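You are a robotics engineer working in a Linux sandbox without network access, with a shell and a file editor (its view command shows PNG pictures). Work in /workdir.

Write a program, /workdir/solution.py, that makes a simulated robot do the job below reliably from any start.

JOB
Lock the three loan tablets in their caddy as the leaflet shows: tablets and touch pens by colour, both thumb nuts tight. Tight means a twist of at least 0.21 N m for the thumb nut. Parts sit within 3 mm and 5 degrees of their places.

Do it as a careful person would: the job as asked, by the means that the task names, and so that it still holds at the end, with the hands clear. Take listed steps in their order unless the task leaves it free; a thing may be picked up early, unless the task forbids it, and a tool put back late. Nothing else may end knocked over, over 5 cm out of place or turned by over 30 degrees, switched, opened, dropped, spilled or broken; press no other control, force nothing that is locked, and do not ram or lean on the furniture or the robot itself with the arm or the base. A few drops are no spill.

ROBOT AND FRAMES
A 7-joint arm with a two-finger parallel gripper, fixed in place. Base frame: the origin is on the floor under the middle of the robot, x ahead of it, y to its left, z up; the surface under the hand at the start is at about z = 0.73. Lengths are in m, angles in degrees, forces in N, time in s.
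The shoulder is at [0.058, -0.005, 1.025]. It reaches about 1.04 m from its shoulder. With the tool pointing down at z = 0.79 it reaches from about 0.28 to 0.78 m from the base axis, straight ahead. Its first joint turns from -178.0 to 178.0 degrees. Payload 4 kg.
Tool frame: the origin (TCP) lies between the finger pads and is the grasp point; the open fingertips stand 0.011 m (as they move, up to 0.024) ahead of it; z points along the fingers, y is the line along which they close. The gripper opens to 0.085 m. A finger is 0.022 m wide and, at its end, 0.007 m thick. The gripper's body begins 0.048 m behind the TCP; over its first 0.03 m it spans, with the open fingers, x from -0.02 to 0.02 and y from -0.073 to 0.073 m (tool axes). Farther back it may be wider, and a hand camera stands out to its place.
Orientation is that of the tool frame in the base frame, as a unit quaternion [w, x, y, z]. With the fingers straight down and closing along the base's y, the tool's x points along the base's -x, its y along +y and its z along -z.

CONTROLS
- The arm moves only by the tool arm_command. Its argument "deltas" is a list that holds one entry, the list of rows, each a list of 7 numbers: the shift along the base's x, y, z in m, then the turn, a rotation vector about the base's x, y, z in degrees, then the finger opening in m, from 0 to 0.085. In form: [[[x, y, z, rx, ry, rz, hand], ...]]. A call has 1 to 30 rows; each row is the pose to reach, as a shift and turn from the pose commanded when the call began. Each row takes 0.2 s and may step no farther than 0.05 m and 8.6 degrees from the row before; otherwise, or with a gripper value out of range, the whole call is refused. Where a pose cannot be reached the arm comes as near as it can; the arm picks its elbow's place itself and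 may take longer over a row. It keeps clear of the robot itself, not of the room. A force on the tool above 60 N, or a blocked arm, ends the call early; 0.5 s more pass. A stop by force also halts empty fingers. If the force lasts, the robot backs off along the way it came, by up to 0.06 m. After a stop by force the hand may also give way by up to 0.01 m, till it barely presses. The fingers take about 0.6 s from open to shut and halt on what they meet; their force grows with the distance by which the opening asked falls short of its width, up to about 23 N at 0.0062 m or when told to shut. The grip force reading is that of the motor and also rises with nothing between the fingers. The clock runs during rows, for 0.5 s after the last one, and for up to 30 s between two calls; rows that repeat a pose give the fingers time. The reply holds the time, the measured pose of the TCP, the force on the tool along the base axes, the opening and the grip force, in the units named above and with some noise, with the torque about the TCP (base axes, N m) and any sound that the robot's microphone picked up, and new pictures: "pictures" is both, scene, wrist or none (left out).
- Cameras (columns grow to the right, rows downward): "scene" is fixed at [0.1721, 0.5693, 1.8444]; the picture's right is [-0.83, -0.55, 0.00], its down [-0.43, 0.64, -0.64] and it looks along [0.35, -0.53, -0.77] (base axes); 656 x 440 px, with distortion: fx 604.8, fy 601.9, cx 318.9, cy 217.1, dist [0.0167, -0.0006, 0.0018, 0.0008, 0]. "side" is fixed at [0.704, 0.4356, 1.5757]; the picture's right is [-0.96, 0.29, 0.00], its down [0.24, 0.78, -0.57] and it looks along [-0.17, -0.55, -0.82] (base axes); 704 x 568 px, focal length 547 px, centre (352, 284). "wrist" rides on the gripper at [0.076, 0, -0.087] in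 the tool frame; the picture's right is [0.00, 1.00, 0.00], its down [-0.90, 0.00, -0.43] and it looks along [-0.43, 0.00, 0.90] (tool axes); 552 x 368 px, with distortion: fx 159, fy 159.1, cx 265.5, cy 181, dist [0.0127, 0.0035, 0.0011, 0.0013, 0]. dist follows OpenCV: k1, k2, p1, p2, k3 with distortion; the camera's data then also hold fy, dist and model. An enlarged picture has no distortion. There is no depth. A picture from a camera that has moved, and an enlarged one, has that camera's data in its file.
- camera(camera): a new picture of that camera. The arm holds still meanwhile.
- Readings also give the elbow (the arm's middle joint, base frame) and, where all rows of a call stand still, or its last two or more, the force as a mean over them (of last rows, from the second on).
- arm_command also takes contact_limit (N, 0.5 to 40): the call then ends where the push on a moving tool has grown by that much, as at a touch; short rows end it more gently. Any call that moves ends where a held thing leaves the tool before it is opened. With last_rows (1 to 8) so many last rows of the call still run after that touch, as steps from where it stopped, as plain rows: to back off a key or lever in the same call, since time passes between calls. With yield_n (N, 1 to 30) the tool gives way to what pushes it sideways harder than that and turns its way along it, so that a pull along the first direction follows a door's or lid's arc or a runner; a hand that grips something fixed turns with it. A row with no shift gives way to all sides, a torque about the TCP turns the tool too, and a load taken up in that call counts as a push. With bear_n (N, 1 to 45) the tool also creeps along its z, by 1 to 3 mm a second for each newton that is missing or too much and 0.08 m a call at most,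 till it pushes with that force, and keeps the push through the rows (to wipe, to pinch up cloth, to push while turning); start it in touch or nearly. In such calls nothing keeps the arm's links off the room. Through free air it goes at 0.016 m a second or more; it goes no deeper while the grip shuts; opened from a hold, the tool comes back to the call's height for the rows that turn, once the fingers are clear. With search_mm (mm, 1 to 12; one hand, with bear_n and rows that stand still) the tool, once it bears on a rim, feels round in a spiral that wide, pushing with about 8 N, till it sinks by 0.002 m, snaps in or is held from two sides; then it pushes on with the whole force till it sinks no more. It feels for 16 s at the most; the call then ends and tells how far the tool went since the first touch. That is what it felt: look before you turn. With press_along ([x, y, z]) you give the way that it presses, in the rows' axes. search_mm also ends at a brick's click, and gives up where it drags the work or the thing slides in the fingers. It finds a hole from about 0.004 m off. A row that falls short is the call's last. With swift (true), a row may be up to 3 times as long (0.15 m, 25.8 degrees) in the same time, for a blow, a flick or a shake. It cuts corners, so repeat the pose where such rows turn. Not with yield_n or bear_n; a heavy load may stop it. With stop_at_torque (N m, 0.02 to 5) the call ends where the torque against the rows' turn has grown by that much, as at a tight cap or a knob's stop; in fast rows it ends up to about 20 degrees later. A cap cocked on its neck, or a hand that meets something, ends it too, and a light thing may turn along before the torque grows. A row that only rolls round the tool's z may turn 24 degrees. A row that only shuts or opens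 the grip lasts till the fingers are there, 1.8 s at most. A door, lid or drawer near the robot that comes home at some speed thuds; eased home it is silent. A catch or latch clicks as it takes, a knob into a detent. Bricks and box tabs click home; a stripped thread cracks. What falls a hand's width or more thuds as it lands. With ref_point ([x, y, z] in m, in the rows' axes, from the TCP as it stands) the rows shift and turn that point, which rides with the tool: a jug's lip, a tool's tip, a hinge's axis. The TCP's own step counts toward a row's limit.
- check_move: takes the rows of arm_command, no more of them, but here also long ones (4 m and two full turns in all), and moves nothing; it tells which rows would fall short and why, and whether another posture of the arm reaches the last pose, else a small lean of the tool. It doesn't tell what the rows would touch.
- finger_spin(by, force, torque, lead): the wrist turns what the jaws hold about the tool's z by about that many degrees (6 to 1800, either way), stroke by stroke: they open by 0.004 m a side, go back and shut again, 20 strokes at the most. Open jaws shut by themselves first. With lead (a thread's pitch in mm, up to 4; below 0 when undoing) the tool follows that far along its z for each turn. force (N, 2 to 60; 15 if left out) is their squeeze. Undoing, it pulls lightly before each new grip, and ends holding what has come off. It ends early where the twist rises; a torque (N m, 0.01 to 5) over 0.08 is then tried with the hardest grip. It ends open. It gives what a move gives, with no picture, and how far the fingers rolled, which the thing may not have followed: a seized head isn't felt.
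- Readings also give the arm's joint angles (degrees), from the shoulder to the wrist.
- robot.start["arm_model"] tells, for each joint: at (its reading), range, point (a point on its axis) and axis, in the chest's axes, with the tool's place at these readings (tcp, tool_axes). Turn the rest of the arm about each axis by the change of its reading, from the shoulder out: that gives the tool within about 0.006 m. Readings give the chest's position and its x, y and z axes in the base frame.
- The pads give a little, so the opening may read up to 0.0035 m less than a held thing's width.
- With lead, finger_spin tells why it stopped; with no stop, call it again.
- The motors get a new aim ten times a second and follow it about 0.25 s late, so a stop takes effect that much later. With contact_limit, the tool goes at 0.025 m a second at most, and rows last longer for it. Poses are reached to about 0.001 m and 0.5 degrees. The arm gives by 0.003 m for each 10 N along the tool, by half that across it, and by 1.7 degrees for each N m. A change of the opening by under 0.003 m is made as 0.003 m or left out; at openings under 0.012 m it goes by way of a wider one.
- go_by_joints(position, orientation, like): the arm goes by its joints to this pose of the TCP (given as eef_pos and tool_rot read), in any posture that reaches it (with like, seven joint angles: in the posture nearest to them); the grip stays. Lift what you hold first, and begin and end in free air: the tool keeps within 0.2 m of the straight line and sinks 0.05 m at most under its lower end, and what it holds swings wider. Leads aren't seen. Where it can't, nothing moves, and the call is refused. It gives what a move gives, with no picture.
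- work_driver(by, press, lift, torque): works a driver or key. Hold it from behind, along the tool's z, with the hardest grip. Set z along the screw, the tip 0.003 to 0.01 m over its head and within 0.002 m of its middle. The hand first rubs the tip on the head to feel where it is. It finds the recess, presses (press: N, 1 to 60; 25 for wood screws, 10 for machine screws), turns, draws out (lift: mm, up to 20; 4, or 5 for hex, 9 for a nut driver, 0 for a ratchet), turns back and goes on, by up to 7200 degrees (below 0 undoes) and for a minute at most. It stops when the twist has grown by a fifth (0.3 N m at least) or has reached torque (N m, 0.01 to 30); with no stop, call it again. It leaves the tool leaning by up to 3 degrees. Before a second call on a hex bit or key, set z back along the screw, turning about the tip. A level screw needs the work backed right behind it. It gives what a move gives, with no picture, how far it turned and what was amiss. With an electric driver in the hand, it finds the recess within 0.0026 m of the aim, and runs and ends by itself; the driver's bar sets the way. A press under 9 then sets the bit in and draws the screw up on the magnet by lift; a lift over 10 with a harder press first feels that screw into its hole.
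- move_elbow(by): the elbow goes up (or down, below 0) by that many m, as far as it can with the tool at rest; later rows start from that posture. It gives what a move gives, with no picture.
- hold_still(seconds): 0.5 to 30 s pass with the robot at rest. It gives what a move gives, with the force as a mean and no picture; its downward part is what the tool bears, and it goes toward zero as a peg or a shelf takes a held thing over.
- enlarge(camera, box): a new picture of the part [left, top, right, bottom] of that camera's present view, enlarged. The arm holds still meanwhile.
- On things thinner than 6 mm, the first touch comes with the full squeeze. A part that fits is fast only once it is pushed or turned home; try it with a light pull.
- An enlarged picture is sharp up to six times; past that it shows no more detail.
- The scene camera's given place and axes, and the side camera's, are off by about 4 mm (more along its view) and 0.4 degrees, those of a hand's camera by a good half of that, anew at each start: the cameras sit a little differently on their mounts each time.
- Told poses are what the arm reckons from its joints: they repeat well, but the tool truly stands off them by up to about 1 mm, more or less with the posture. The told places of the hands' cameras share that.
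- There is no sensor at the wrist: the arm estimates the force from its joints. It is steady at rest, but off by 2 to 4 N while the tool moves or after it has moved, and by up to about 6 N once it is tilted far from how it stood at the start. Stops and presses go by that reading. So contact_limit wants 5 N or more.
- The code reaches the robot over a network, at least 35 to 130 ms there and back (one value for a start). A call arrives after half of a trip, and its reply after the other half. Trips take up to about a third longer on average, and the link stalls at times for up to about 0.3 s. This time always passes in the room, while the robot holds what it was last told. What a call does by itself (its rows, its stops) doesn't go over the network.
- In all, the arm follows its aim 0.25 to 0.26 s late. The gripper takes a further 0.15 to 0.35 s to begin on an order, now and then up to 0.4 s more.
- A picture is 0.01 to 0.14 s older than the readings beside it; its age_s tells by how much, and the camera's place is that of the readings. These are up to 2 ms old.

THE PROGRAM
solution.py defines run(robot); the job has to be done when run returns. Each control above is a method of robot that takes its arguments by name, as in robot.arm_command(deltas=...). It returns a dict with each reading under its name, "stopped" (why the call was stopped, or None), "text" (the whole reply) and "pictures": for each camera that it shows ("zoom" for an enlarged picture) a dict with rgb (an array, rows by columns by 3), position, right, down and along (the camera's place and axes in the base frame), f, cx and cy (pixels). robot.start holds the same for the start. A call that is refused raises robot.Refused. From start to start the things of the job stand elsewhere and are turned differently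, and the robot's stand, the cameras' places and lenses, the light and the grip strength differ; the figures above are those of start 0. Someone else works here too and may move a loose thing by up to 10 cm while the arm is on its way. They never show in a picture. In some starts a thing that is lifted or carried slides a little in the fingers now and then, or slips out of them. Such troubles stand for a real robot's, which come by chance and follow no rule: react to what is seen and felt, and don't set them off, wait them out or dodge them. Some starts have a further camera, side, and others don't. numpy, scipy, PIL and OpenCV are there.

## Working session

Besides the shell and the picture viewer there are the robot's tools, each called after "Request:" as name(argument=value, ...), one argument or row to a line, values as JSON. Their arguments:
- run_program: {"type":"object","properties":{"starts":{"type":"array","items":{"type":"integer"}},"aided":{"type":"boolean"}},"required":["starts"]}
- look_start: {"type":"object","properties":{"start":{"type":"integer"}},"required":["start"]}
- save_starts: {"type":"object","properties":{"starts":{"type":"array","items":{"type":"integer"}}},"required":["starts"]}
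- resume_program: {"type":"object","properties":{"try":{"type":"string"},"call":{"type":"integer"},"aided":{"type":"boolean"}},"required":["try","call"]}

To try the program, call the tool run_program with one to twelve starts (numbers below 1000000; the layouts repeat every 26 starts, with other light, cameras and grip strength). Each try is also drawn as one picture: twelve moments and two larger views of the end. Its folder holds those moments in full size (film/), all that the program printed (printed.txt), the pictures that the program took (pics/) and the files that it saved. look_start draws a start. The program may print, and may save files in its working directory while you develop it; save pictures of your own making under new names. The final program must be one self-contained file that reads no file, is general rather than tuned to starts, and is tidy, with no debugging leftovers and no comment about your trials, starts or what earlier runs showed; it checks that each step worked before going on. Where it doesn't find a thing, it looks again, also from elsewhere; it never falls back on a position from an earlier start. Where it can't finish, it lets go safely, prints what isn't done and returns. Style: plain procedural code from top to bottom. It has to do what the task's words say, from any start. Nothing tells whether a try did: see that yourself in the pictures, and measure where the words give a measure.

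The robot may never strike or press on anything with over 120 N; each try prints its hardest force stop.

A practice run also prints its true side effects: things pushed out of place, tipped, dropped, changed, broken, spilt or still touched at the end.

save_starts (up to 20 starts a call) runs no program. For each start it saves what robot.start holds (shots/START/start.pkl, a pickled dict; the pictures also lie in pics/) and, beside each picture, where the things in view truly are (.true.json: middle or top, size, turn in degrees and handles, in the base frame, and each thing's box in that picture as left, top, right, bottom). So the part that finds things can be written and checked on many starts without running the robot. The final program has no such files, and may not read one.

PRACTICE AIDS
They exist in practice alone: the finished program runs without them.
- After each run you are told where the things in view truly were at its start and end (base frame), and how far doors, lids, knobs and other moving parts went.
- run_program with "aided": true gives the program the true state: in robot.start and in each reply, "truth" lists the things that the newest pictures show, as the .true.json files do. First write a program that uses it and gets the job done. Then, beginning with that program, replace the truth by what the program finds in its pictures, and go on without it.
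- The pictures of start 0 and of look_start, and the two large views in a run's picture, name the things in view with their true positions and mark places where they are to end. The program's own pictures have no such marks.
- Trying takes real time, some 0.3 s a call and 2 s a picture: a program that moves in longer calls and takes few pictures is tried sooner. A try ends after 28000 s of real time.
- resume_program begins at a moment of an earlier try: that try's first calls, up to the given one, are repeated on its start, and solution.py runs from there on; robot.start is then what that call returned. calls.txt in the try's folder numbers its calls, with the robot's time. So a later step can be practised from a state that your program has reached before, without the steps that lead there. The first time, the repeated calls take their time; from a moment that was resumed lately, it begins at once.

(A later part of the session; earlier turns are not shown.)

```bash
cd /workdir && cat src/e_*.py src/f_find.py
```

```text
# ------------------------------------------------------------------------------------------ moving

def posture(tool):
    """The joint angles for a pose of the tool with the elbow on top, or None if it is out of easy reach."""
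    wrist = apply(tool, (0, 0, -HAND))
    span = norm(wrist - SHOULDER)
    if not 0.26 < span < 0.725:
        return None
    rise = np.arcsin((wrist[2] - SHOULDER[2]) / span) + np.arccos((UPPER_ARM ** 2 + span ** 2 - FOREARM ** 2) / (2 * UPPER_ARM * span))
    shoulder = 90 - np.degrees(rise)
    elbow = np.degrees(np.arccos((span ** 2 - UPPER_ARM ** 2 - FOREARM ** 2) / (2 * UPPER_ARM * FOREARM)))
    hand = pose(yaw=bearing(wrist), pitch=shoulder + elbow).T @ tool
    swivel, bend, roll = np.degrees([np.arctan2(-hand[1, 2], hand[0, 2]), np.arccos(hand[2, 2]), np.arctan2(hand[2, 1], hand[2, 0])])
    if abs(swivel) > 90:
        swivel, bend, roll = wrap(swivel + 180), -bend, wrap(roll + 180)
    if not -50 < bend < 110 or abs(roll) > 170:
        return None
    return [bearing(wrist), shoulder, 0.0, elbow, swivel, bend, roll]


def body(kind=None, hold=None):
    """Points of the gripper and of a part in it, by default the one that it holds, in the tool's frame."""
    if kind is None and world.held is None:
        return gripper_points(world.opening)
    if kind is None:
        kind, hold = world.held.kind, world.hold
    return np.vstack([gripper_points(kind.opening), corners(inv(hold), kind.size)])


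def lifted(tool, points):
    """The pose raised until the points pass over everything, leaned towards the robot if its reach asks for it."""
    placed_points = apply(tool, points)
    foot = placed_points[placed_points[:, 2] < placed_points[:, 2].min() + 0.001].mean(0)
    pivot = pose(*foot, bearing(foot))
    for lean in range(0, 31, 3):
        leaned = pivot @ pose(pitch=-lean) @ inv(pivot) @ tool
        leaned = raised(leaned, max(0, CLEAR - apply(leaned, points)[:, 2].min()))
        if posture(leaned) is not None:
            return leaned
    return raised(tool, max(0, CLEAR - foot[2]))


def room(tool):
    """How far, up to 0.02, the gripper keeps from the furniture in a pose; below nought if out of reach."""
    return -1.0 if posture(tool) is None else min(0.02, clearance(apply(tool, body()), furniture()))


def note(reply):
    """Keeps the readings of a reply."""
    world.tool = pose(*reply["eef_pos"])
    world.tool[:3, :3] = Rotation.from_quat(np.roll(reply["tool_rot"], -1)).as_matrix()
    world.gap, world.joints = reply["finger_gap"], reply["joint angles"]
    return reply


def turn_between(start, end):
    return Rotation.from_matrix(end[:3, :3] @ start[:3, :3].T).as_rotvec(degrees=True)


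def blend(start, end, share):
    frame = shifted(start, share * (end - start)[:3, 3])
    frame[:3, :3] = Rotation.from_rotvec(share * turn_between(start, end), degrees=True).as_matrix() @ start[:3, :3]
    return frame


def send(poses, **options):
    """One call of the arm through these poses; tells why it was stopped, if it was.

    Half of what the tool then misses is made up for in the next call, unless it holds on to the caddy."""
    rows = [[*(frame - world.aim)[:3, 3], *turn_between(world.aim, frame), world.opening] for frame in poses]
    reply = note(world.robot.arm_command(deltas=[np.array(rows).tolist()], **options))
    bound = world.held is not None and world.held.seated
    world.aim = world.tool if reply["stopped"] else blend(poses[-1], world.tool, 0 if bound else 0.5)
    return reply["stopped"]


def glide(path, step, **options):
    """Takes the tool along a path, given as a function from 0 to 1, starting and ending softly."""
    samples = [path(share) for share in np.linspace(0, 1, 13)]
    rows = 1.6 * 12 * max(max(norm((end - start)[:3, 3]) / step, norm(turn_between(start, end)) / 7.5)
                          for start, end in zip(samples, samples[1:]))
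    calls = int(rows / 28) + 1
    shares = (1 - np.cos(np.linspace(0, np.pi, int(rows / calls) + 3)[1:])) / 2
    for call in range(calls):
        stopped = send([path((call + share) / calls) for share in (*shares, 1)], **options)
        if stopped:
            return stopped
    return None


def arc(start, end, inward=0.0):
    """The path between two poses round the robot, with the wrist turning the way that it can."""
    ends = [np.array([bearing(frame[:3, 3]), radius(frame[:3, 3]), frame[2, 3], wrap(heading(frame) - bearing(frame[:3, 3]))])
            for frame in (start, end)]
    attitudes = [pose(yaw=-heading(frame)) @ shifted(frame, -frame[:3, 3]) for frame in (start, end)]

    def path(share):
        angle, distance, height, turn = ends[0] + share * (ends[1] - ends[0])
        place = SHOULDER + (distance - inward * np.sin(np.pi * share)) * direction(angle)
        return pose(*place[:2], height, angle + turn) @ blend(*attitudes, share)

    return path


def move(target, step=0.03, inward=0.0, **options):
    """Moves through free air."""
    for bulge in (inward, 0.0):
        stopped = glide(arc(world.aim, target, bulge), step, **options)
        if stopped:
            raise Setback(f"the arm was stopped on its way ({stopped})")
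        if norm((world.tool - target)[:3, 3]) < 0.002 and norm(turn_between(world.tool, target)) < 1.5:
            return
    if norm((world.tool - target)[:3, 3]) > 0.005 or norm(turn_between(world.tool, target)) > 3:
        raise Setback("the arm fell short of its pose")


def travel(target):
    """Goes up, across above everything and down to a pose."""
    start, end = lifted(world.aim, body()), lifted(target, body())
    if start[2, 3] > world.aim[2, 3] + 0.002:
        move(start)
    inward = max((0, 0.04, 0.08, -0.04, 0.14),
                 key=lambda bulge: min(room(arc(start, end, bulge)(share)) for share in np.linspace(0.1, 0.9, 9)))
    move(end, inward=inward)
    if end[2, 3] > target[2, 3] + 0.0005:
        move(target, 0.02)


def set_fingers(opening):
    world.opening = opening
    return send([world.aim] * 3)


def high_pose(angle, distance=0.42, tilt=25):
    return pose(*(SHOULDER + distance * direction(angle))[:2], 1.17) @ tool_down(angle, tilt)


def straighten_arm():
    """Brings the empty hand high up, with the elbow on top and the wrist in the middle of its range."""
    with suppress(Setback):
        move(raised(world.aim, np.clip(1.1 - world.aim[2, 3], 0, CLEAR + 0.06 - apply(world.aim, body())[:, 2].min()).clip(0)))
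    target = high_pose(bearing(world.tool[:3, 3]), tilt=10)
    orientation = np.roll(Rotation.from_matrix(target[:3, :3]).as_quat(), 1)
    note(world.robot.go_by_joints(position=target[:3, 3].tolist(), orientation=orientation.tolist(), like=posture(target)))
    world.aim = world.tool


def look_at(point, yaw=None, tilt=10, height=1.06):
    """Takes the camera as nearly over a point as the arm can."""
    angle = bearing(point)
    turn = 0 if yaw is None else wrap(2 * (yaw - angle)) / 2
    if world.held is None:
        world.opening, tilts = WIDE, (tilt, -10, 0, 20, 30, 40)
    else:
        tilts = (np.degrees(np.arcsin(world.hold[2, 0])),)
    choices = product((0, 0.03, 0.06, 0.1, 0.15, 0.2, -0.04, -0.08, -0.14), tilts, (1, 0.5, 0))
    for back, slope, share in sorted(choices, key=lambda choice: 900 * abs(choice[0]) + abs(choice[1] - tilt) - choice[2] * abs(turn)):
        camera = pose(*(point - back * direction(angle))[:2], height)
        tool = camera @ tool_down(angle + share * turn, slope) @ pose(*-CAMERA_MOUNT[:3, 3])
        tool = raised(tool, max(0, CLEAR - apply(tool, body())[:, 2].min()))
        if room(tool) >= 0.02:
            return travel(tool)
    raise Setback("the camera cannot be brought over the place")


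# ----------------------------------------------------------------------------------- finding things

def survey(near):
    """Views over the table from high up, beginning on the side of a point."""
    stations = [(angle, 0.42, 25, (127, 30, 403, 214)) for angle in (0, -40, 40, -75, 75)]
    stations += [(angle, 0.33, 5, (127, 30, 403, 214)) for angle in (0, -50, 50)]
    stations += [(angle, 0.6, 30, (127, 50, 403, 234)) for angle in (-15, 15, -45, 45, -70, 70)]
    for angle, distance, tilt, box in sorted(stations, key=lambda station: abs(station[0] - bearing(near)) + 700 * abs(station[1] - 0.42)):
        if world.held is None:
            world.opening = WIDE
        tool = lifted(high_pose(angle, distance, tilt), body())
        if room(tool) >= 0.02:
            travel(tool)
            world.views.append(enlarged_view(box))
            yield world.views[-1]


def views_round(point):
    """A wide view from above a place where something has been, and then views from elsewhere."""
    look_at(point, height=1.12)
    yield take_view([*point[:2], world.table], 0.2)
    yield from survey(point)


def base_view(base):
    return take_view(corners(base @ pose(-0.014), (0.264, 0.208, 0)))


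def fit_base(view, base, reach, spread=(0.005, 0.005, 0.0005, 0, 0, 2)):
    known, world.base = world.base, base
    found = fit(view, base_outline(), base, spread, blockers(view), reach)
    world.base = known
    return found


def spot_base(view):
    """The best fit of the base among the places where its three rings show in a row."""
    rings = np.vstack([circle(PEN_HOLES, row, 0, 0.024, colour) for colour, row in COLOUR_ROWS.items()])
    rough = [fit(view, rings, raised(frame, BASE_HEIGHT) @ pose(), (0.01, 0.01, 0, 0, 0, 5), reach=0.006).pose
             for frame in spot(view, BASE_PATCHES, range(0, 360, 5), 0.3)[:3]]
    return best_fit(fit_base(view, frame @ pose(PEN_HOLES, yaw=yaw) @ pose(-PEN_HOLES), 0.005, (0.005, 0.005, 0.003, 0, 0, 2))
                    for frame in rough for yaw in (0, -2, 2))


def track_base(reach=0.004):
    """Takes the base's pose from a new picture; tells whether it was still about where it was thought."""
    found = fit_base(base_view(world.base), world.base, reach)
    if found.share > 0.5 and found.support > 0.08:
        world.base = found.pose
        world.base[2, 3] = world.table + BASE_HEIGHT
    return found.share > 0.5


def find_base():
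    last = world.base
    for view in survey(np.array([0.5, -0.1, TABLE])) if last is None else views_round(last[:3, 3]):
        found = spot_base(view)
        if found.share > 0.35:
            world.base = found.pose
            look_at(world.base[:3, 3], heading(world.base))
            if track_base(0.006):
                return
            world.base = last
    raise Setback("the caddy's base was not found")


def fit_fingers():
    set_fingers(0.0)
    view = take_view(apply(world.tool, finger_outline()[:, :3]))
    spread = (0.003, 0.003, 0.003, 0.5, 0.5, 0.5)
    return best_fit(fit(view, finger_outline(), view.tool @ pose(x, y), spread, reach=0.003)
                    for x, y in product((0, -0.004, 0.004), (0, -0.003, 0.003)))


def calibrate():
    """Finds how the hand camera truly sits, from pictures of the base from all sides and of the fingers."""
    sights = []
    for turn, tilt in ((0, 10), (70, 5), (0, 35), (-70, 5)):
        middle = apply(world.base, (-0.014, 0, 0))
        look_at(middle, bearing(middle) + turn, tilt)
        view = base_view(world.base)
        sights.append(best_fit(fit_base(view, world.base @ pose(x, y), 0.005, (0.005, 0.005, 0.005, 0.5, 0.5, 1))
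                               for x, y in ((0, 0), (0.004, 0), (-0.004, 0), (0, 0.004), (0, -0.004))))
        if sights[-1].share < 0.6:
            raise Setback("the base is no longer where it was")
    fingers = fit_fingers()
    if fingers.share < 0.7:
        raise Setback("the fingers were not made out")
    base = pose(*world.base[:2, 3], TABLE + BASE_HEIGHT, heading(world.base))

    def eye(change):
        return CAMERA_MOUNT @ nudge(change[6:12]) @ np.diag([1, 1, 1 + change[12], 1])

    def misfits(change):
        slack = change[13:].reshape(-1, 6)      # the arm stands a little off each told pose
        return np.concatenate([2 * misfit(fingers.edges, fingers.edges.view.tool, eye(change))]
                              + [misfit(sight.edges, base @ nudge(change), nudge(off) @ eye(change)) / 3
                                 for sight, off in zip(sights, slack)])

    spread = [0.01, 0.01, 0.0008, 0, 0, 2, 0.0022, 0.0022, 0.004, 0.25, 0.25, 0.25, 0.007]
    change = solve(misfits, spread + len(sights) * [0.0004, 0.0004, 0.0004, 0.08, 0.08, 0.08], 0.02 / 25)
    world.eye, world.base = eye(change), base @ nudge(change)
    world.table = world.base[2, 3] - BASE_HEIGHT


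def fit_part(view, part, frame, solids, reach=0.004, lengthwise=0.004):
    cocked = part.kind is BAR and part.seated       # one end of it may hang on a post
    spread = (0 if part.kind is TABLET else lengthwise, 0.004, 0.005 * cocked, 0, 3 * cocked, 0 if part.kind.turns is ANY_TURN else 2)
    for scope in (0.008 if cocked else reach, 0.002):
        found = fit(view, part_outline(part.kind, part.colour, seen_from(view, frame), part.seated), frame, spread, solids, scope)
        frame = found.pose
    return found


def stands_out(view, part, frame):
    """Whether a plate's top edge differs in its tone from both of its sides."""
    length, width, height = part.kind.size

    def tones(y):
        points = apply(frame, [(x, y, height) for x in np.linspace(-0.4, 0.4, 21) * length])
        return np.log(sample(view, view.light, points) + 0.01) @ TONES[part.colour or "light"]

    return all(max(np.median(tones(0) - tones(side * (width / 2 + aside))) for aside in (0.0015, 0.0035, 0.0055)) > 0.19
               for side in (-1, 1))


def top_of(kind, frame):
    return corners(frame, kind.size)[1::2]


def colour_at(view, points):
    shares = {colour: colour_share(view, colour, points) for colour in COLOUR_ROWS}
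    return max(shares, key=shares.get) if max(shares.values()) > 0.5 else None


def fit_rack(view, frames):
    return best_fit(fit(view, rack_outline(seen_from(view, frame)), frame, (0.01, 0.01, 0, 0, 0, 3), reach=0.007) for frame in frames)


def spot_rack(view):
    """The pose of the rack if it shows at a place where three coloured tablets stand side by side."""
    for frame in spot(view, RACK_PATCHES, range(0, 180, 4), 0.25)[:8]:
        outward = frame @ pose(yaw=0 if abs(wrap(heading(frame) - bearing(frame[:3, 3]))) < 90 else 180)
        found = fit_rack(view, [outward @ pose(x) for x in (0, -0.012, 0.012, -0.024, 0.024)])
        if found.support > 0.35:
            return found.pose
    return None


def stock_rack(view):
    """Tells the dividers, tablets and pens in the rack apart; false if some are not there."""
    for part, row in zip(parts_of(DIVIDER), RACK_DIVIDERS):
        part.pose = world.rack @ pose(0, row, RACK_FLOOR)
    places = [(TABLET, (0, row)) for row in RACK_TABLETS] + [(PEN, place) for place in RACK_PENS]
    for kind, place in places:
        frame = world.rack @ pose(*place, RACK_FLOOR)
        length, width, height = kind.size
        colour = colour_at(view, apply(frame, [(x * length, 0, height - 0.002) for x in (-0.2, 0, 0.2)]))
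        if kind is TABLET and colour_at(view, apply(frame, [(x, width / 2, height - 0.02) for x in (-0.04, 0, 0.04)])) != colour:
            frame = frame @ pose(yaw=180)       # the screen is on a tablet's -y side
        for part in parts_of(kind):
            if part.colour == colour:
                part.pose = frame
    return all(part.pose is not None for part in parts_of(TABLET) + parts_of(PEN))


def find_rack():
    for view in chain(world.views[::-1], survey(np.array([0.5, 0.1, TABLE]))):
        rough = spot_rack(view)
        if rough is not None:
            look_at(apply(rough, (0, 0.1, 0)), heading(rough), height=1.1)
            view = take_view(corners(rough @ pose(0, 0.08), (0.24, 0.27, 0.138)))
            found = fit_rack(view, [rough @ pose(x, y) for x, y in product(np.linspace(-0.03, 0.03, 7), (0, -0.008, 0.008))])
            if found.support > 0.45:
                world.rack = found.pose
                if stock_rack(view):
                    return
                world.rack = None
    raise Setback("the rack with the tablets was not found")


def spot_loose(view, part):
    """Fits of a loose part wherever its colour and size show, best first, leaving out known things and other kits."""
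    kind = part.kind
    taken = surroundings(part)
    frames = [frame for frame in spot(view, LOOSE_PATCHES[kind.name], range(0, 180, 4) if kind is BAR else (0,), 0.3)
              if norm((frame - world.rack)[:3, 3]) < KIT_RADIUS and clearance(apply(frame, [(0, 0, kind.size[2] / 2)]), taken) > 0.004]
    return sorted((fit_part(view, part, frame, [], 0.008 if kind is BAR else 0.005) for frame in frames[:25]), key=lambda found: -found.support)


def inspect(part, frame):
    """The pose of a part as its top shows it near a place under the camera, or None if it is not there."""
    view = take_view(top_of(part.kind, frame), 0.02)
    solids = blockers(view, part)
    found = fit_part(view, part, frame, solids)
    if found.share < 0.7:
        angles = (90, 270) if part.kind in PLATES else range(0, 360, 45)
        found = best_fit([found, *(fit_part(view, part, frame @ pose(*0.007 * direction(angle)), solids) for angle in angles)])
    if found.share < 0.7 and part.kind.name in LOOSE_PATCHES and not part.seated:
        found = best_fit([found, *spot_loose(view, part)])
    there = found.share > 0.4 and stands_out(view, part, found.pose) if part.kind in PLATES else found.share > 0.6
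    return found.pose if there else None


def inspect_place(part, frame):
    """Looks down on a place outside the caddy."""
    part.seated = False
    look_at(frame[:3, 3], None if part.kind.turns is ANY_TURN else heading(frame))
    return inspect(part, frame)


def inspect_seat(part):
    """Looks down on a part's seat; a pen from a little aside, so that its top stands out from its ring."""
    part.seated = True
    for _ in range(2):
        seat = world.base @ part.seat
        look_at(apply(seat, (0.06 if part.kind is PEN else 0, 0, 0)), heading(world.base))
        if track_base():
            break
        find_base()
    seat = raised(world.base @ part.seat, max(0, part.rise))
    found = inspect(part, seat)
    part.seated = found is not None and found[2, 3] < seat[2, 3] + 0.0035
    return found


def search(part, views):
    """Looks for a loose part in some views and checks each likely place from above."""
    tried = []
    for view in views:
        for found in spot_loose(view, part)[:3]:
            if found.support > 0.52 and all(norm(found.pose[:3, 3] - place) > 0.015 for place in tried):
                tried.append(found.pose[:3, 3])
                confirmed = inspect_place(part, found.pose)
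                if confirmed is not None:
                    return confirmed
    return None


def locate(part):
    """Makes sure where a part stands: where it was last seen, in its seat or anywhere on the table."""
    last, found = part.pose, None
    if last is not None and not part.seated:
        found = inspect_place(part, last)
    if last is not None and found is None:
        found = inspect_seat(part)
    if found is None and part.kind.name in LOOSE_PATCHES:
        found = search(part, chain(world.views[::-1], survey(world.rack[:3, 3])) if last is None else views_round(last[:3, 3]))
    if found is None:
        raise Setback("it was not found")
    part.pose = found
```

```bash
cd /workdir && cat src/f_stray.py src/h_run.py rs.py xdrop.py
```

```text
# ------------------------------------------------------------------------ finding a part that fell

def tone_of(part):
    return part.colour or {DIVIDER.name: "pale", SLEEVE.name: "dark", BAR.name: "red", NUT.name: "yellow"}[part.kind.name]


def hull_points(kind):
    """The corners of the convex body of a part, as far as it has the part's colour."""
    length, width, height = kind.size
    if kind.turns is ANY_TURN:
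        return np.vstack([circle(0, 0, z, width, "dark")[:, :3] for z in (PEN_TIP * (kind is PEN), height)])
    if kind is BAR:
        return corners(np.eye(4), kind.size)
    foot = kind.corner if kind is TABLET else 0.003
    return np.array([(end * (length / 2 - bend + bend * np.cos(angle)), y, z + up * bend * (np.sin(angle) - 1))
                     for end, y, angle in product((-1, 1), (-width / 2, width / 2), np.linspace(0, np.pi / 2, 7))
                     for z, up, bend in ((height, 1, kind.corner), (0, -1, foot))])


def silhouette(part, camera):
    """The outline of a part in any pose, for a camera at this place in the part's frame."""
    points = hull_points(part.kind)
    rays = (points - camera) / norm(points - camera, axis=1)[:, None]
    flat = rays @ np.linalg.svd(rays.mean(0)[None])[2][1:].T
    ring = np.append(*(lambda order: (order, order[0]))(cv2.convexHull(flat.astype(np.float32), returnPoints=False).ravel()))
    way = np.append(0, np.cumsum(norm(np.diff(flat[ring], axis=0), axis=1)))
    stations = np.linspace(0, way[-1], 160, endpoint=False)
    places = np.array([np.interp(stations, way, column) for column in points[ring].T]).T
    along = np.diff(points[ring], axis=0)[np.searchsorted(way, stations, "right") - 1]
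    out = np.cross(along, places - camera)
    out *= np.sign(((places - points.mean(0)) * out).sum(1))[:, None]
    return np.hstack([places, along / norm(along, axis=1)[:, None], out / norm(out, axis=1)[:, None], np.tile(TONES[tone_of(part)], (160, 1))])


def evidence(view, part):
    """How much each pixel speaks for the part (up to 0.5) or against it, given what else is known to show there."""
    red, green, blue = np.log(view.light + 0.002).transpose(2, 0, 1)
    if part.kind is DIVIDER:
        table = green > np.median(green)
        cool = cv2.GaussianBlur(blue - red, (0, 0), 1.5)
        likeness = np.minimum.reduce([(cool - np.median(cool[table]) - 0.14) / 0.2, (green - np.median(green[table]) + 0.9) / 0.4,
                                      (0.35 - abs(red - green - 0.1)) / 0.2])
    elif part.kind is SLEEVE:
        likeness = (np.median(green) - np.maximum(red, blue) - 1.2) / 0.6
    else:
        likeness = colour_maps(view)[tone_of(part)] - 0.5
    height, width = green.shape
    pixels = np.array([(column, row, 1) for row in np.arange(1.5, height, 4) for column in np.arange(1.5, width, 4)])
    points = apply(view.tool @ world.eye, pixels @ inv(view.lens).T)
    alike = [block(place_of(other), other.kind.size) for other in world.parts
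             if other is not part and place_of(other) is not None and tone_of(other) == tone_of(part)]

    def shown(solids):
        mask = np.isfinite(first_hit(view, points, solids)).reshape(len(range(2, height + 1, 4)), -1).astype(np.uint8)
        return cv2.resize(cv2.dilate(mask, np.ones((2, 2))), (width, height), interpolation=cv2.INTER_LINEAR) > 0

    hiding = [solid for solid in blockers(view, part) if np.max(apply(solid[0], np.atleast_2d(solid[2]))[:, 2]) > TABLE + 0.04]
    gain = np.clip(likeness, -0.5, 0.5)
    gain[shown(hiding) & (gain < 0)] = 0
    gain[shown([*alike, *furniture()[3:], hiding[-1]])] = 0
    return gain.astype(np.float32)


def cover(part, views, gains, centres, turns):
    """For many poses of a part's middle at once: how much evidence its body covers in the views."""
    length, width, height = part.kind.size
    size = np.array([length, width, height - PEN_TIP * (part.kind is PEN)])
    counts = np.maximum(1, np.round(size / np.prod(size) ** (1 / 3) * 3.6)).astype(int)
    inside = np.array(list(product(*[(np.arange(count) + 0.5) / count - 0.5 for count in counts]))) * size
    points = (centres[:, None] + inside @ turns.transpose(0, 2, 1)).reshape(-1, 3)
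    total = 0
    for view, gain in zip(views, gains):
        columns, rows = project(view, points).astype(np.float32).T.reshape(2, len(centres), -1)
        rays = centres - seen_from(view, np.eye(4))
        area = abs(np.einsum("ni,nij->nj", rays / norm(rays, axis=1)[:, None], turns)) @ (1 / size) * size.min()
        total = total + area * cv2.remap(gain, columns, rows, cv2.INTER_LINEAR).mean(1)
    return total / len(views)


def guess_pose(part, views, gains, pixel):
    """The pose that best explains a patch of colour round a pixel of the first view, found by random search."""
    random, count = np.random.default_rng(0), 600
    length, width, height = part.kind.size
    camera = views[0].tool @ world.eye
    ray = camera[:3, :3] @ inv(views[0].lens) @ [*pixel, 1]
    centres = camera[:3, 3] + np.outer((world.table + random.uniform(0, 0.09, count) - camera[2, 3]) / ray[2], ray)
    turns = Rotation.random(count, random).as_matrix()
    for scatter in np.geomspace(1, 0.04, 24):
        best = np.argsort(-cover(part, views, gains, centres, turns))[:count // 10]
        centres, turns = np.repeat(centres[best], 10, 0), np.repeat(turns[best], 10, 0)
        steps = scatter * random.normal(size=(count, 6)) * (np.arange(count) % 10 > 0)[:, None]
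        centres = centres + steps[:, :3] * 0.08 * max(part.kind.size)
        turns = Rotation.from_rotvec(steps[:, 3:] * 0.3).as_matrix() @ turns
        centres[:, 2] = np.maximum(centres[:, 2], world.table + abs(turns[:, 2]) @ part.kind.size / 2 - 0.006)
    frame = pose(*centres[0])
    frame[:3, :3] = turns[0]
    return frame


def fit_stray(part, views, frame, reach=0.006):
    """Moves a pose until the part's silhouette lies on the edges of all the views."""
    middle = pose(z=part.kind.size[2] / 2)
    spread = (0.005, 0.005, 0.005, 5, 5, 0 if part.kind.turns is ANY_TURN else 5)

    def moved(change):
        return frame @ middle @ nudge(change) @ inv(middle)

    for scope in np.minimum(reach, (reach, 0.004, 0.002, 0.001)):
        outlines = [silhouette(part, seen_from(view, frame)) for view in views]
        visible = [outline[in_sight(view, apply(frame, outline[:, :3]), blockers(view, part))] for view, outline in zip(views, outlines)]
        edges = [find_edges(view, outline, frame, scope) for view, outline in zip(views, visible) if len(outline)]
        if not edges:
            return Record(pose=frame, share=0.0, support=0.0)
        frame = moved(solve(lambda change: np.concatenate([misfit(found, moved(change)) for found in edges]), spread, scope))
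    count = sum((abs(misfit(found, frame)) < np.maximum(0.0005, 0.7 * norm(found.across, axis=1))).sum() for found in edges)
    return Record(pose=frame, share=count / sum(map(len, visible)), support=count / sum(map(len, outlines)))


def tip_darkness(views, frame):
    """How dark the place is at which a pen in this pose has its tip."""
    return np.mean([sample(view, colour_maps(view)["dark"], apply(frame, [(0, 0, 0.006), (0, 0, 0.009)])) for view in views])


def spot_stray(part, views):
    """Fits of a part in any pose to the largest patches of its colour that are not accounted for, best first."""
    gains = [evidence(view, part) for view in views]
    fits = []
    for first in range(len(views)):
        order = np.roll(np.arange(len(views)), -first)
        _, _, stats, middles = cv2.connectedComponentsWithStats(cv2.morphologyEx((gains[first] > 0.1).astype(np.uint8), cv2.MORPH_OPEN, np.ones((3, 3))))
        sides = np.sort(part.kind.size)[1:] * views[first].lens[0, 0] / 0.32
        for index in np.argsort(abs(np.log(stats[1:, 4] / np.prod(sides))))[:3] + 1:
            middle = guess_pose(part, [views[k] for k in order], [gains[k] for k in order], middles[index])
            ends = [middle @ pose(roll=roll) @ pose(z=-(part.kind.size[2] + PEN_TIP * (part.kind is PEN)) / 2) for roll in (0, 180)]
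            both = [fit_stray(part, views, frame) for frame in ends]
            fits.append(max(both, key=lambda found: tip_darkness(views, found.pose) if part.kind is PEN else found.support))
    return sorted(fits, key=lambda found: -found.support)


# ------------------------------------------------------------------------------------------ the job

def parts_of(kind):
    return [part for part in world.parts if part.kind is kind]


def name_of(part):
    return f"{part.colour} {part.kind.name}" if part.colour else part.kind.name


def is_done(part):
    """Whether a part sits upright in its seat, as it was last seen, and tight if it is a nut."""
    if not part.seated or part.kind is NUT:
        return part.tight
    return norm((part.pose - world.base @ part.seat)[:2, 3]) < 0.0045


def recover(part):
    """Gets the hand free and clear after a setback.  A plate or pen that is still held stays in the hand."""
    send([world.aim] * 3)
    if world.held is not None and (part.seated or not holding(part.kind)):
        world.held = None
    if world.held is None and world.opening < part.kind.opening:
        set_fingers(part.kind.opening)
    with suppress(Setback):
        move(raised(world.aim, np.clip(CLEAR - apply(world.aim, body())[:, 2].min(), 0, 0.05)), 0.005)
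        move(lifted(world.aim, body()), 0.02)
    if world.held is not None and part.kind.name in LOOSE_PATCHES:
        put_back(part)
    if world.held is None:
        straighten_arm()


def locate_neighbours(part):
    """Finds the other loose parts that are not known yet, so that the hand can keep clear of them."""
    for other in world.parts:
        if other.kind.name in LOOSE_PATCHES and other.pose is None and other is not part:
            with suppress(Setback):
                locate(other)


def fit_in(part):
    """Takes a part, unless it is in the hand already, and puts it into its seat."""
    if world.held is None:
        grasp(part)
        if not part.seated:
            lift(part)
        elif part.kind is not NUT:
            lower(seat_of(part), 0.002)
    if not part.seated:
        insert(part)
    if part.kind is NUT:
        screw_down(part)
    let_go()


def install(part):
    """Sees to it that a part sits in its seat, whatever it takes from where the part is now."""
    trouble = None
    for tries_left in range(7, -1, -1):
        try:
            if trouble is not None:
                recover(part)
            trouble = None
            if world.held is None:
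                if part.kind.name in LOOSE_PATCHES and not part.seated:
                    locate_neighbours(part)
                locate(part)
                if is_done(part):
                    return
            if tries_left:
                fit_in(part)
        except (Setback, world.robot.Refused) as setback:
            trouble = setback
            print(f"{name_of(part)}: {setback}")
    raise Setback(f"{name_of(part)}: {trouble or 'it does not stay in its place'}")


def list_parts():
    """The parts in the leaflet's order, each with its seat in the caddy's frame."""
    bar_height = POST_SHOULDER + SLEEVE.size[2]
    seats = [(DIVIDER, None, pose(0, row, -SLOT_DEPTH)) for row in DIVIDER_ROWS]
    seats += [(TABLET, colour, pose(0, row, -SLOT_DEPTH)) for colour, row in COLOUR_ROWS.items()]
    seats += [(PEN, colour, pose(PEN_HOLES, row, -SLOT_DEPTH)) for colour, row in COLOUR_ROWS.items()]
    seats += [(SLEEVE, None, pose(0, row, POST_SHOULDER)) for row in POST_ROWS]
    seats += [(BAR, None, pose(z=bar_height, yaw=90))]
    seats += [(NUT, None, pose(0, row, bar_height + BAR.size[2])) for row in POST_ROWS]
    return [Record(kind=kind, colour=colour, seat=seat, pose=None, seated=False, tight=False, rise=THREAD * (kind is NUT))
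            for kind, colour, seat in seats]


def begin(robot):
    picture = robot.camera(camera="wrist")["pictures"]["wrist"]
    note(robot.start)
    world.robot, world.aim, world.opening = robot, world.tool, WIDE
    world.camera_bias = (told_camera(picture) @ inv(CAMERA_MOUNT) - world.tool)[:3, 3]
    world.lens, world.picture_size = lens_of(picture), np.shape(picture["rgb"])[1::-1]
    world.eye, world.table, world.views = CAMERA_MOUNT, TABLE, []
    world.rack = world.base = world.held = world.hold = world.grip = None
    world.parts = list_parts()


def prepare():
    """Finds the base and the rack and how the hand camera sits."""
    for attempt in range(3):
        try:
            straighten_arm()
            find_base()
            calibrate()
            return find_rack()
        except (Setback, world.robot.Refused) as setback:
            if attempt == 2:
                raise
            print(f"Looking again, as {setback}")


def stand_down():
    """Puts down what is still in the hand and takes the hand out of the way."""
    with suppress(Setback, world.robot.Refused):
        if world.held is not None:
            recover(world.held)
        if world.held is not None:
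            put_back(world.held)
    with suppress(Setback, world.robot.Refused):
        if world.held is not None:
            let_go()
        straighten_arm()


def run(robot):
    begin(robot)
    upright = parts_of(DIVIDER) + parts_of(TABLET) + parts_of(PEN)
    try:
        prepare()
        # The tablets are checked again before the bar goes over them, and the pens at the very end.
        for part in upright + parts_of(TABLET) + world.parts[len(upright):] + parts_of(PEN):
            install(part)
        print("Done: the tablets are locked in their caddy.")
    except (Setback, robot.Refused) as setback:
        stand_down()
        print(f"Stopped at {setback}.")
        print("Not done:", ", ".join(name_of(part) for part in world.parts if not is_done(part)))



# ---- resuming from a logged state (development only)
def resume_state(robot, folder, call):
    begin(robot)
    entry = [l for l in pickle.load(open('/workdir/runs/%s/log.pkl' % folder, 'rb')) if l['call'] <= call][-1]
    world.eye, world.base, world.rack, world.table = [entry[k] for k in ('eye', 'base', 'rack', 'table')]
    for p, (ps, st) in zip(world.parts, entry['parts']): p.pose, p.seated = ps, st
    world.truth = entry['truth']
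def stray_views(point):
    for dx, dy in ((0, 0), (0, 0.17), (0, -0.17), (-0.17, 0)):
        look_at(point + world.rack[:3, :3] @ [dx, dy, 0], height=1.08)
        yield take_view(corners(pose(*point[:2], world.table), (0.36, 0.36, 0.1)), 0.0)
def drop(part, when):
    inner = send; state = Record(t=0.0)
    def send2(poses, **options):
        rows = [[*(frame - world.aim)[:3, 3], *turn_between(world.aim, frame), part.kind.size[1] + 0.004 if state.t + 0.2 * k > when else 0.0] for k, frame in enumerate(poses)]
        state.t += 0.2 * len(rows) + 0.6
        if rows[-1][-1] > 0 and not hasattr(state, 'z'): state.z = [f[2, 3] for f, r in zip(poses, rows) if r[-1] > 0][0]
        reply = note(world.robot.arm_command(deltas=[np.array(rows).tolist()], **options))
        world.aim = world.tool if reply['stopped'] else blend(poses[-1], world.tool, 0.5)
        return reply['stopped']
    locate(part); grasp(part); z0 = world.tool[2, 3]
    globals()['send'] = send2
    try:
        lift(part); send2([world.aim] * 10)
    except Setback as e: pass
    globals()['send'] = inner
    world.held = None; set_fingers(part.kind.opening); move(lifted(raised(world.aim, 0.03), body()))
    say('DROPPED call', world.robot.n)
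    home = part.pose; part.pose = None; first = len(LOG)
    list(stray_views(home[:3, 3]))
    T = [t for l in LOG[first:] for t in l['truth'] if t['name'] == NAMES[part.kind.name]]
    known = [apply(place_of(p), (0, 0, p.kind.size[2] / 2)) for p in parts_of(part.kind) if place_of(p) is not None]
    T = [t for t in T if all(norm(t['centre'] - k) > 0.006 for k in known)]
    t = min(T, key=lambda t: norm(t['centre'] - home[:3, 3])) if T else None
    print('DROP', name_of(part), [p is part for p in world.parts].index(True), 'h %.0f' % (1000 * (state.z - z0)), 'views', first, 'home', (inv(world.rack) @ home)[:2, 3] * 1000,
          *(('at', apply(inv(world.rack), t['centre']) * 1000, 'yaw %.0f' % wrap(t['yaw'] - heading(world.rack) + 90), 'tilt', t['tilt']) if t else ()))
def _run(robot):
    begin(robot); prepare()
    rng = np.random.default_rng(int(abs(np.sum(robot.start['pictures']['wrist']['rgb'][::7, ::7].astype(int)))))
    k = rng.integers(7)
    order = parts_of(DIVIDER) + parts_of(TABLET)
    for part in order[:k]: install(part)
    drop(order[k], rng.uniform(2.0, 6.5))
    for part in (parts_of(PEN)[rng.integers(3)], parts_of(SLEEVE)[0], parts_of(NUT)[0]):
        try:
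            if part.kind is SLEEVE: locate_neighbours(part)
            drop(part, rng.uniform(2.0, 6.5))
        except Setback as e:
            print(name_of(part), e); world.held = None; recover(part)
```

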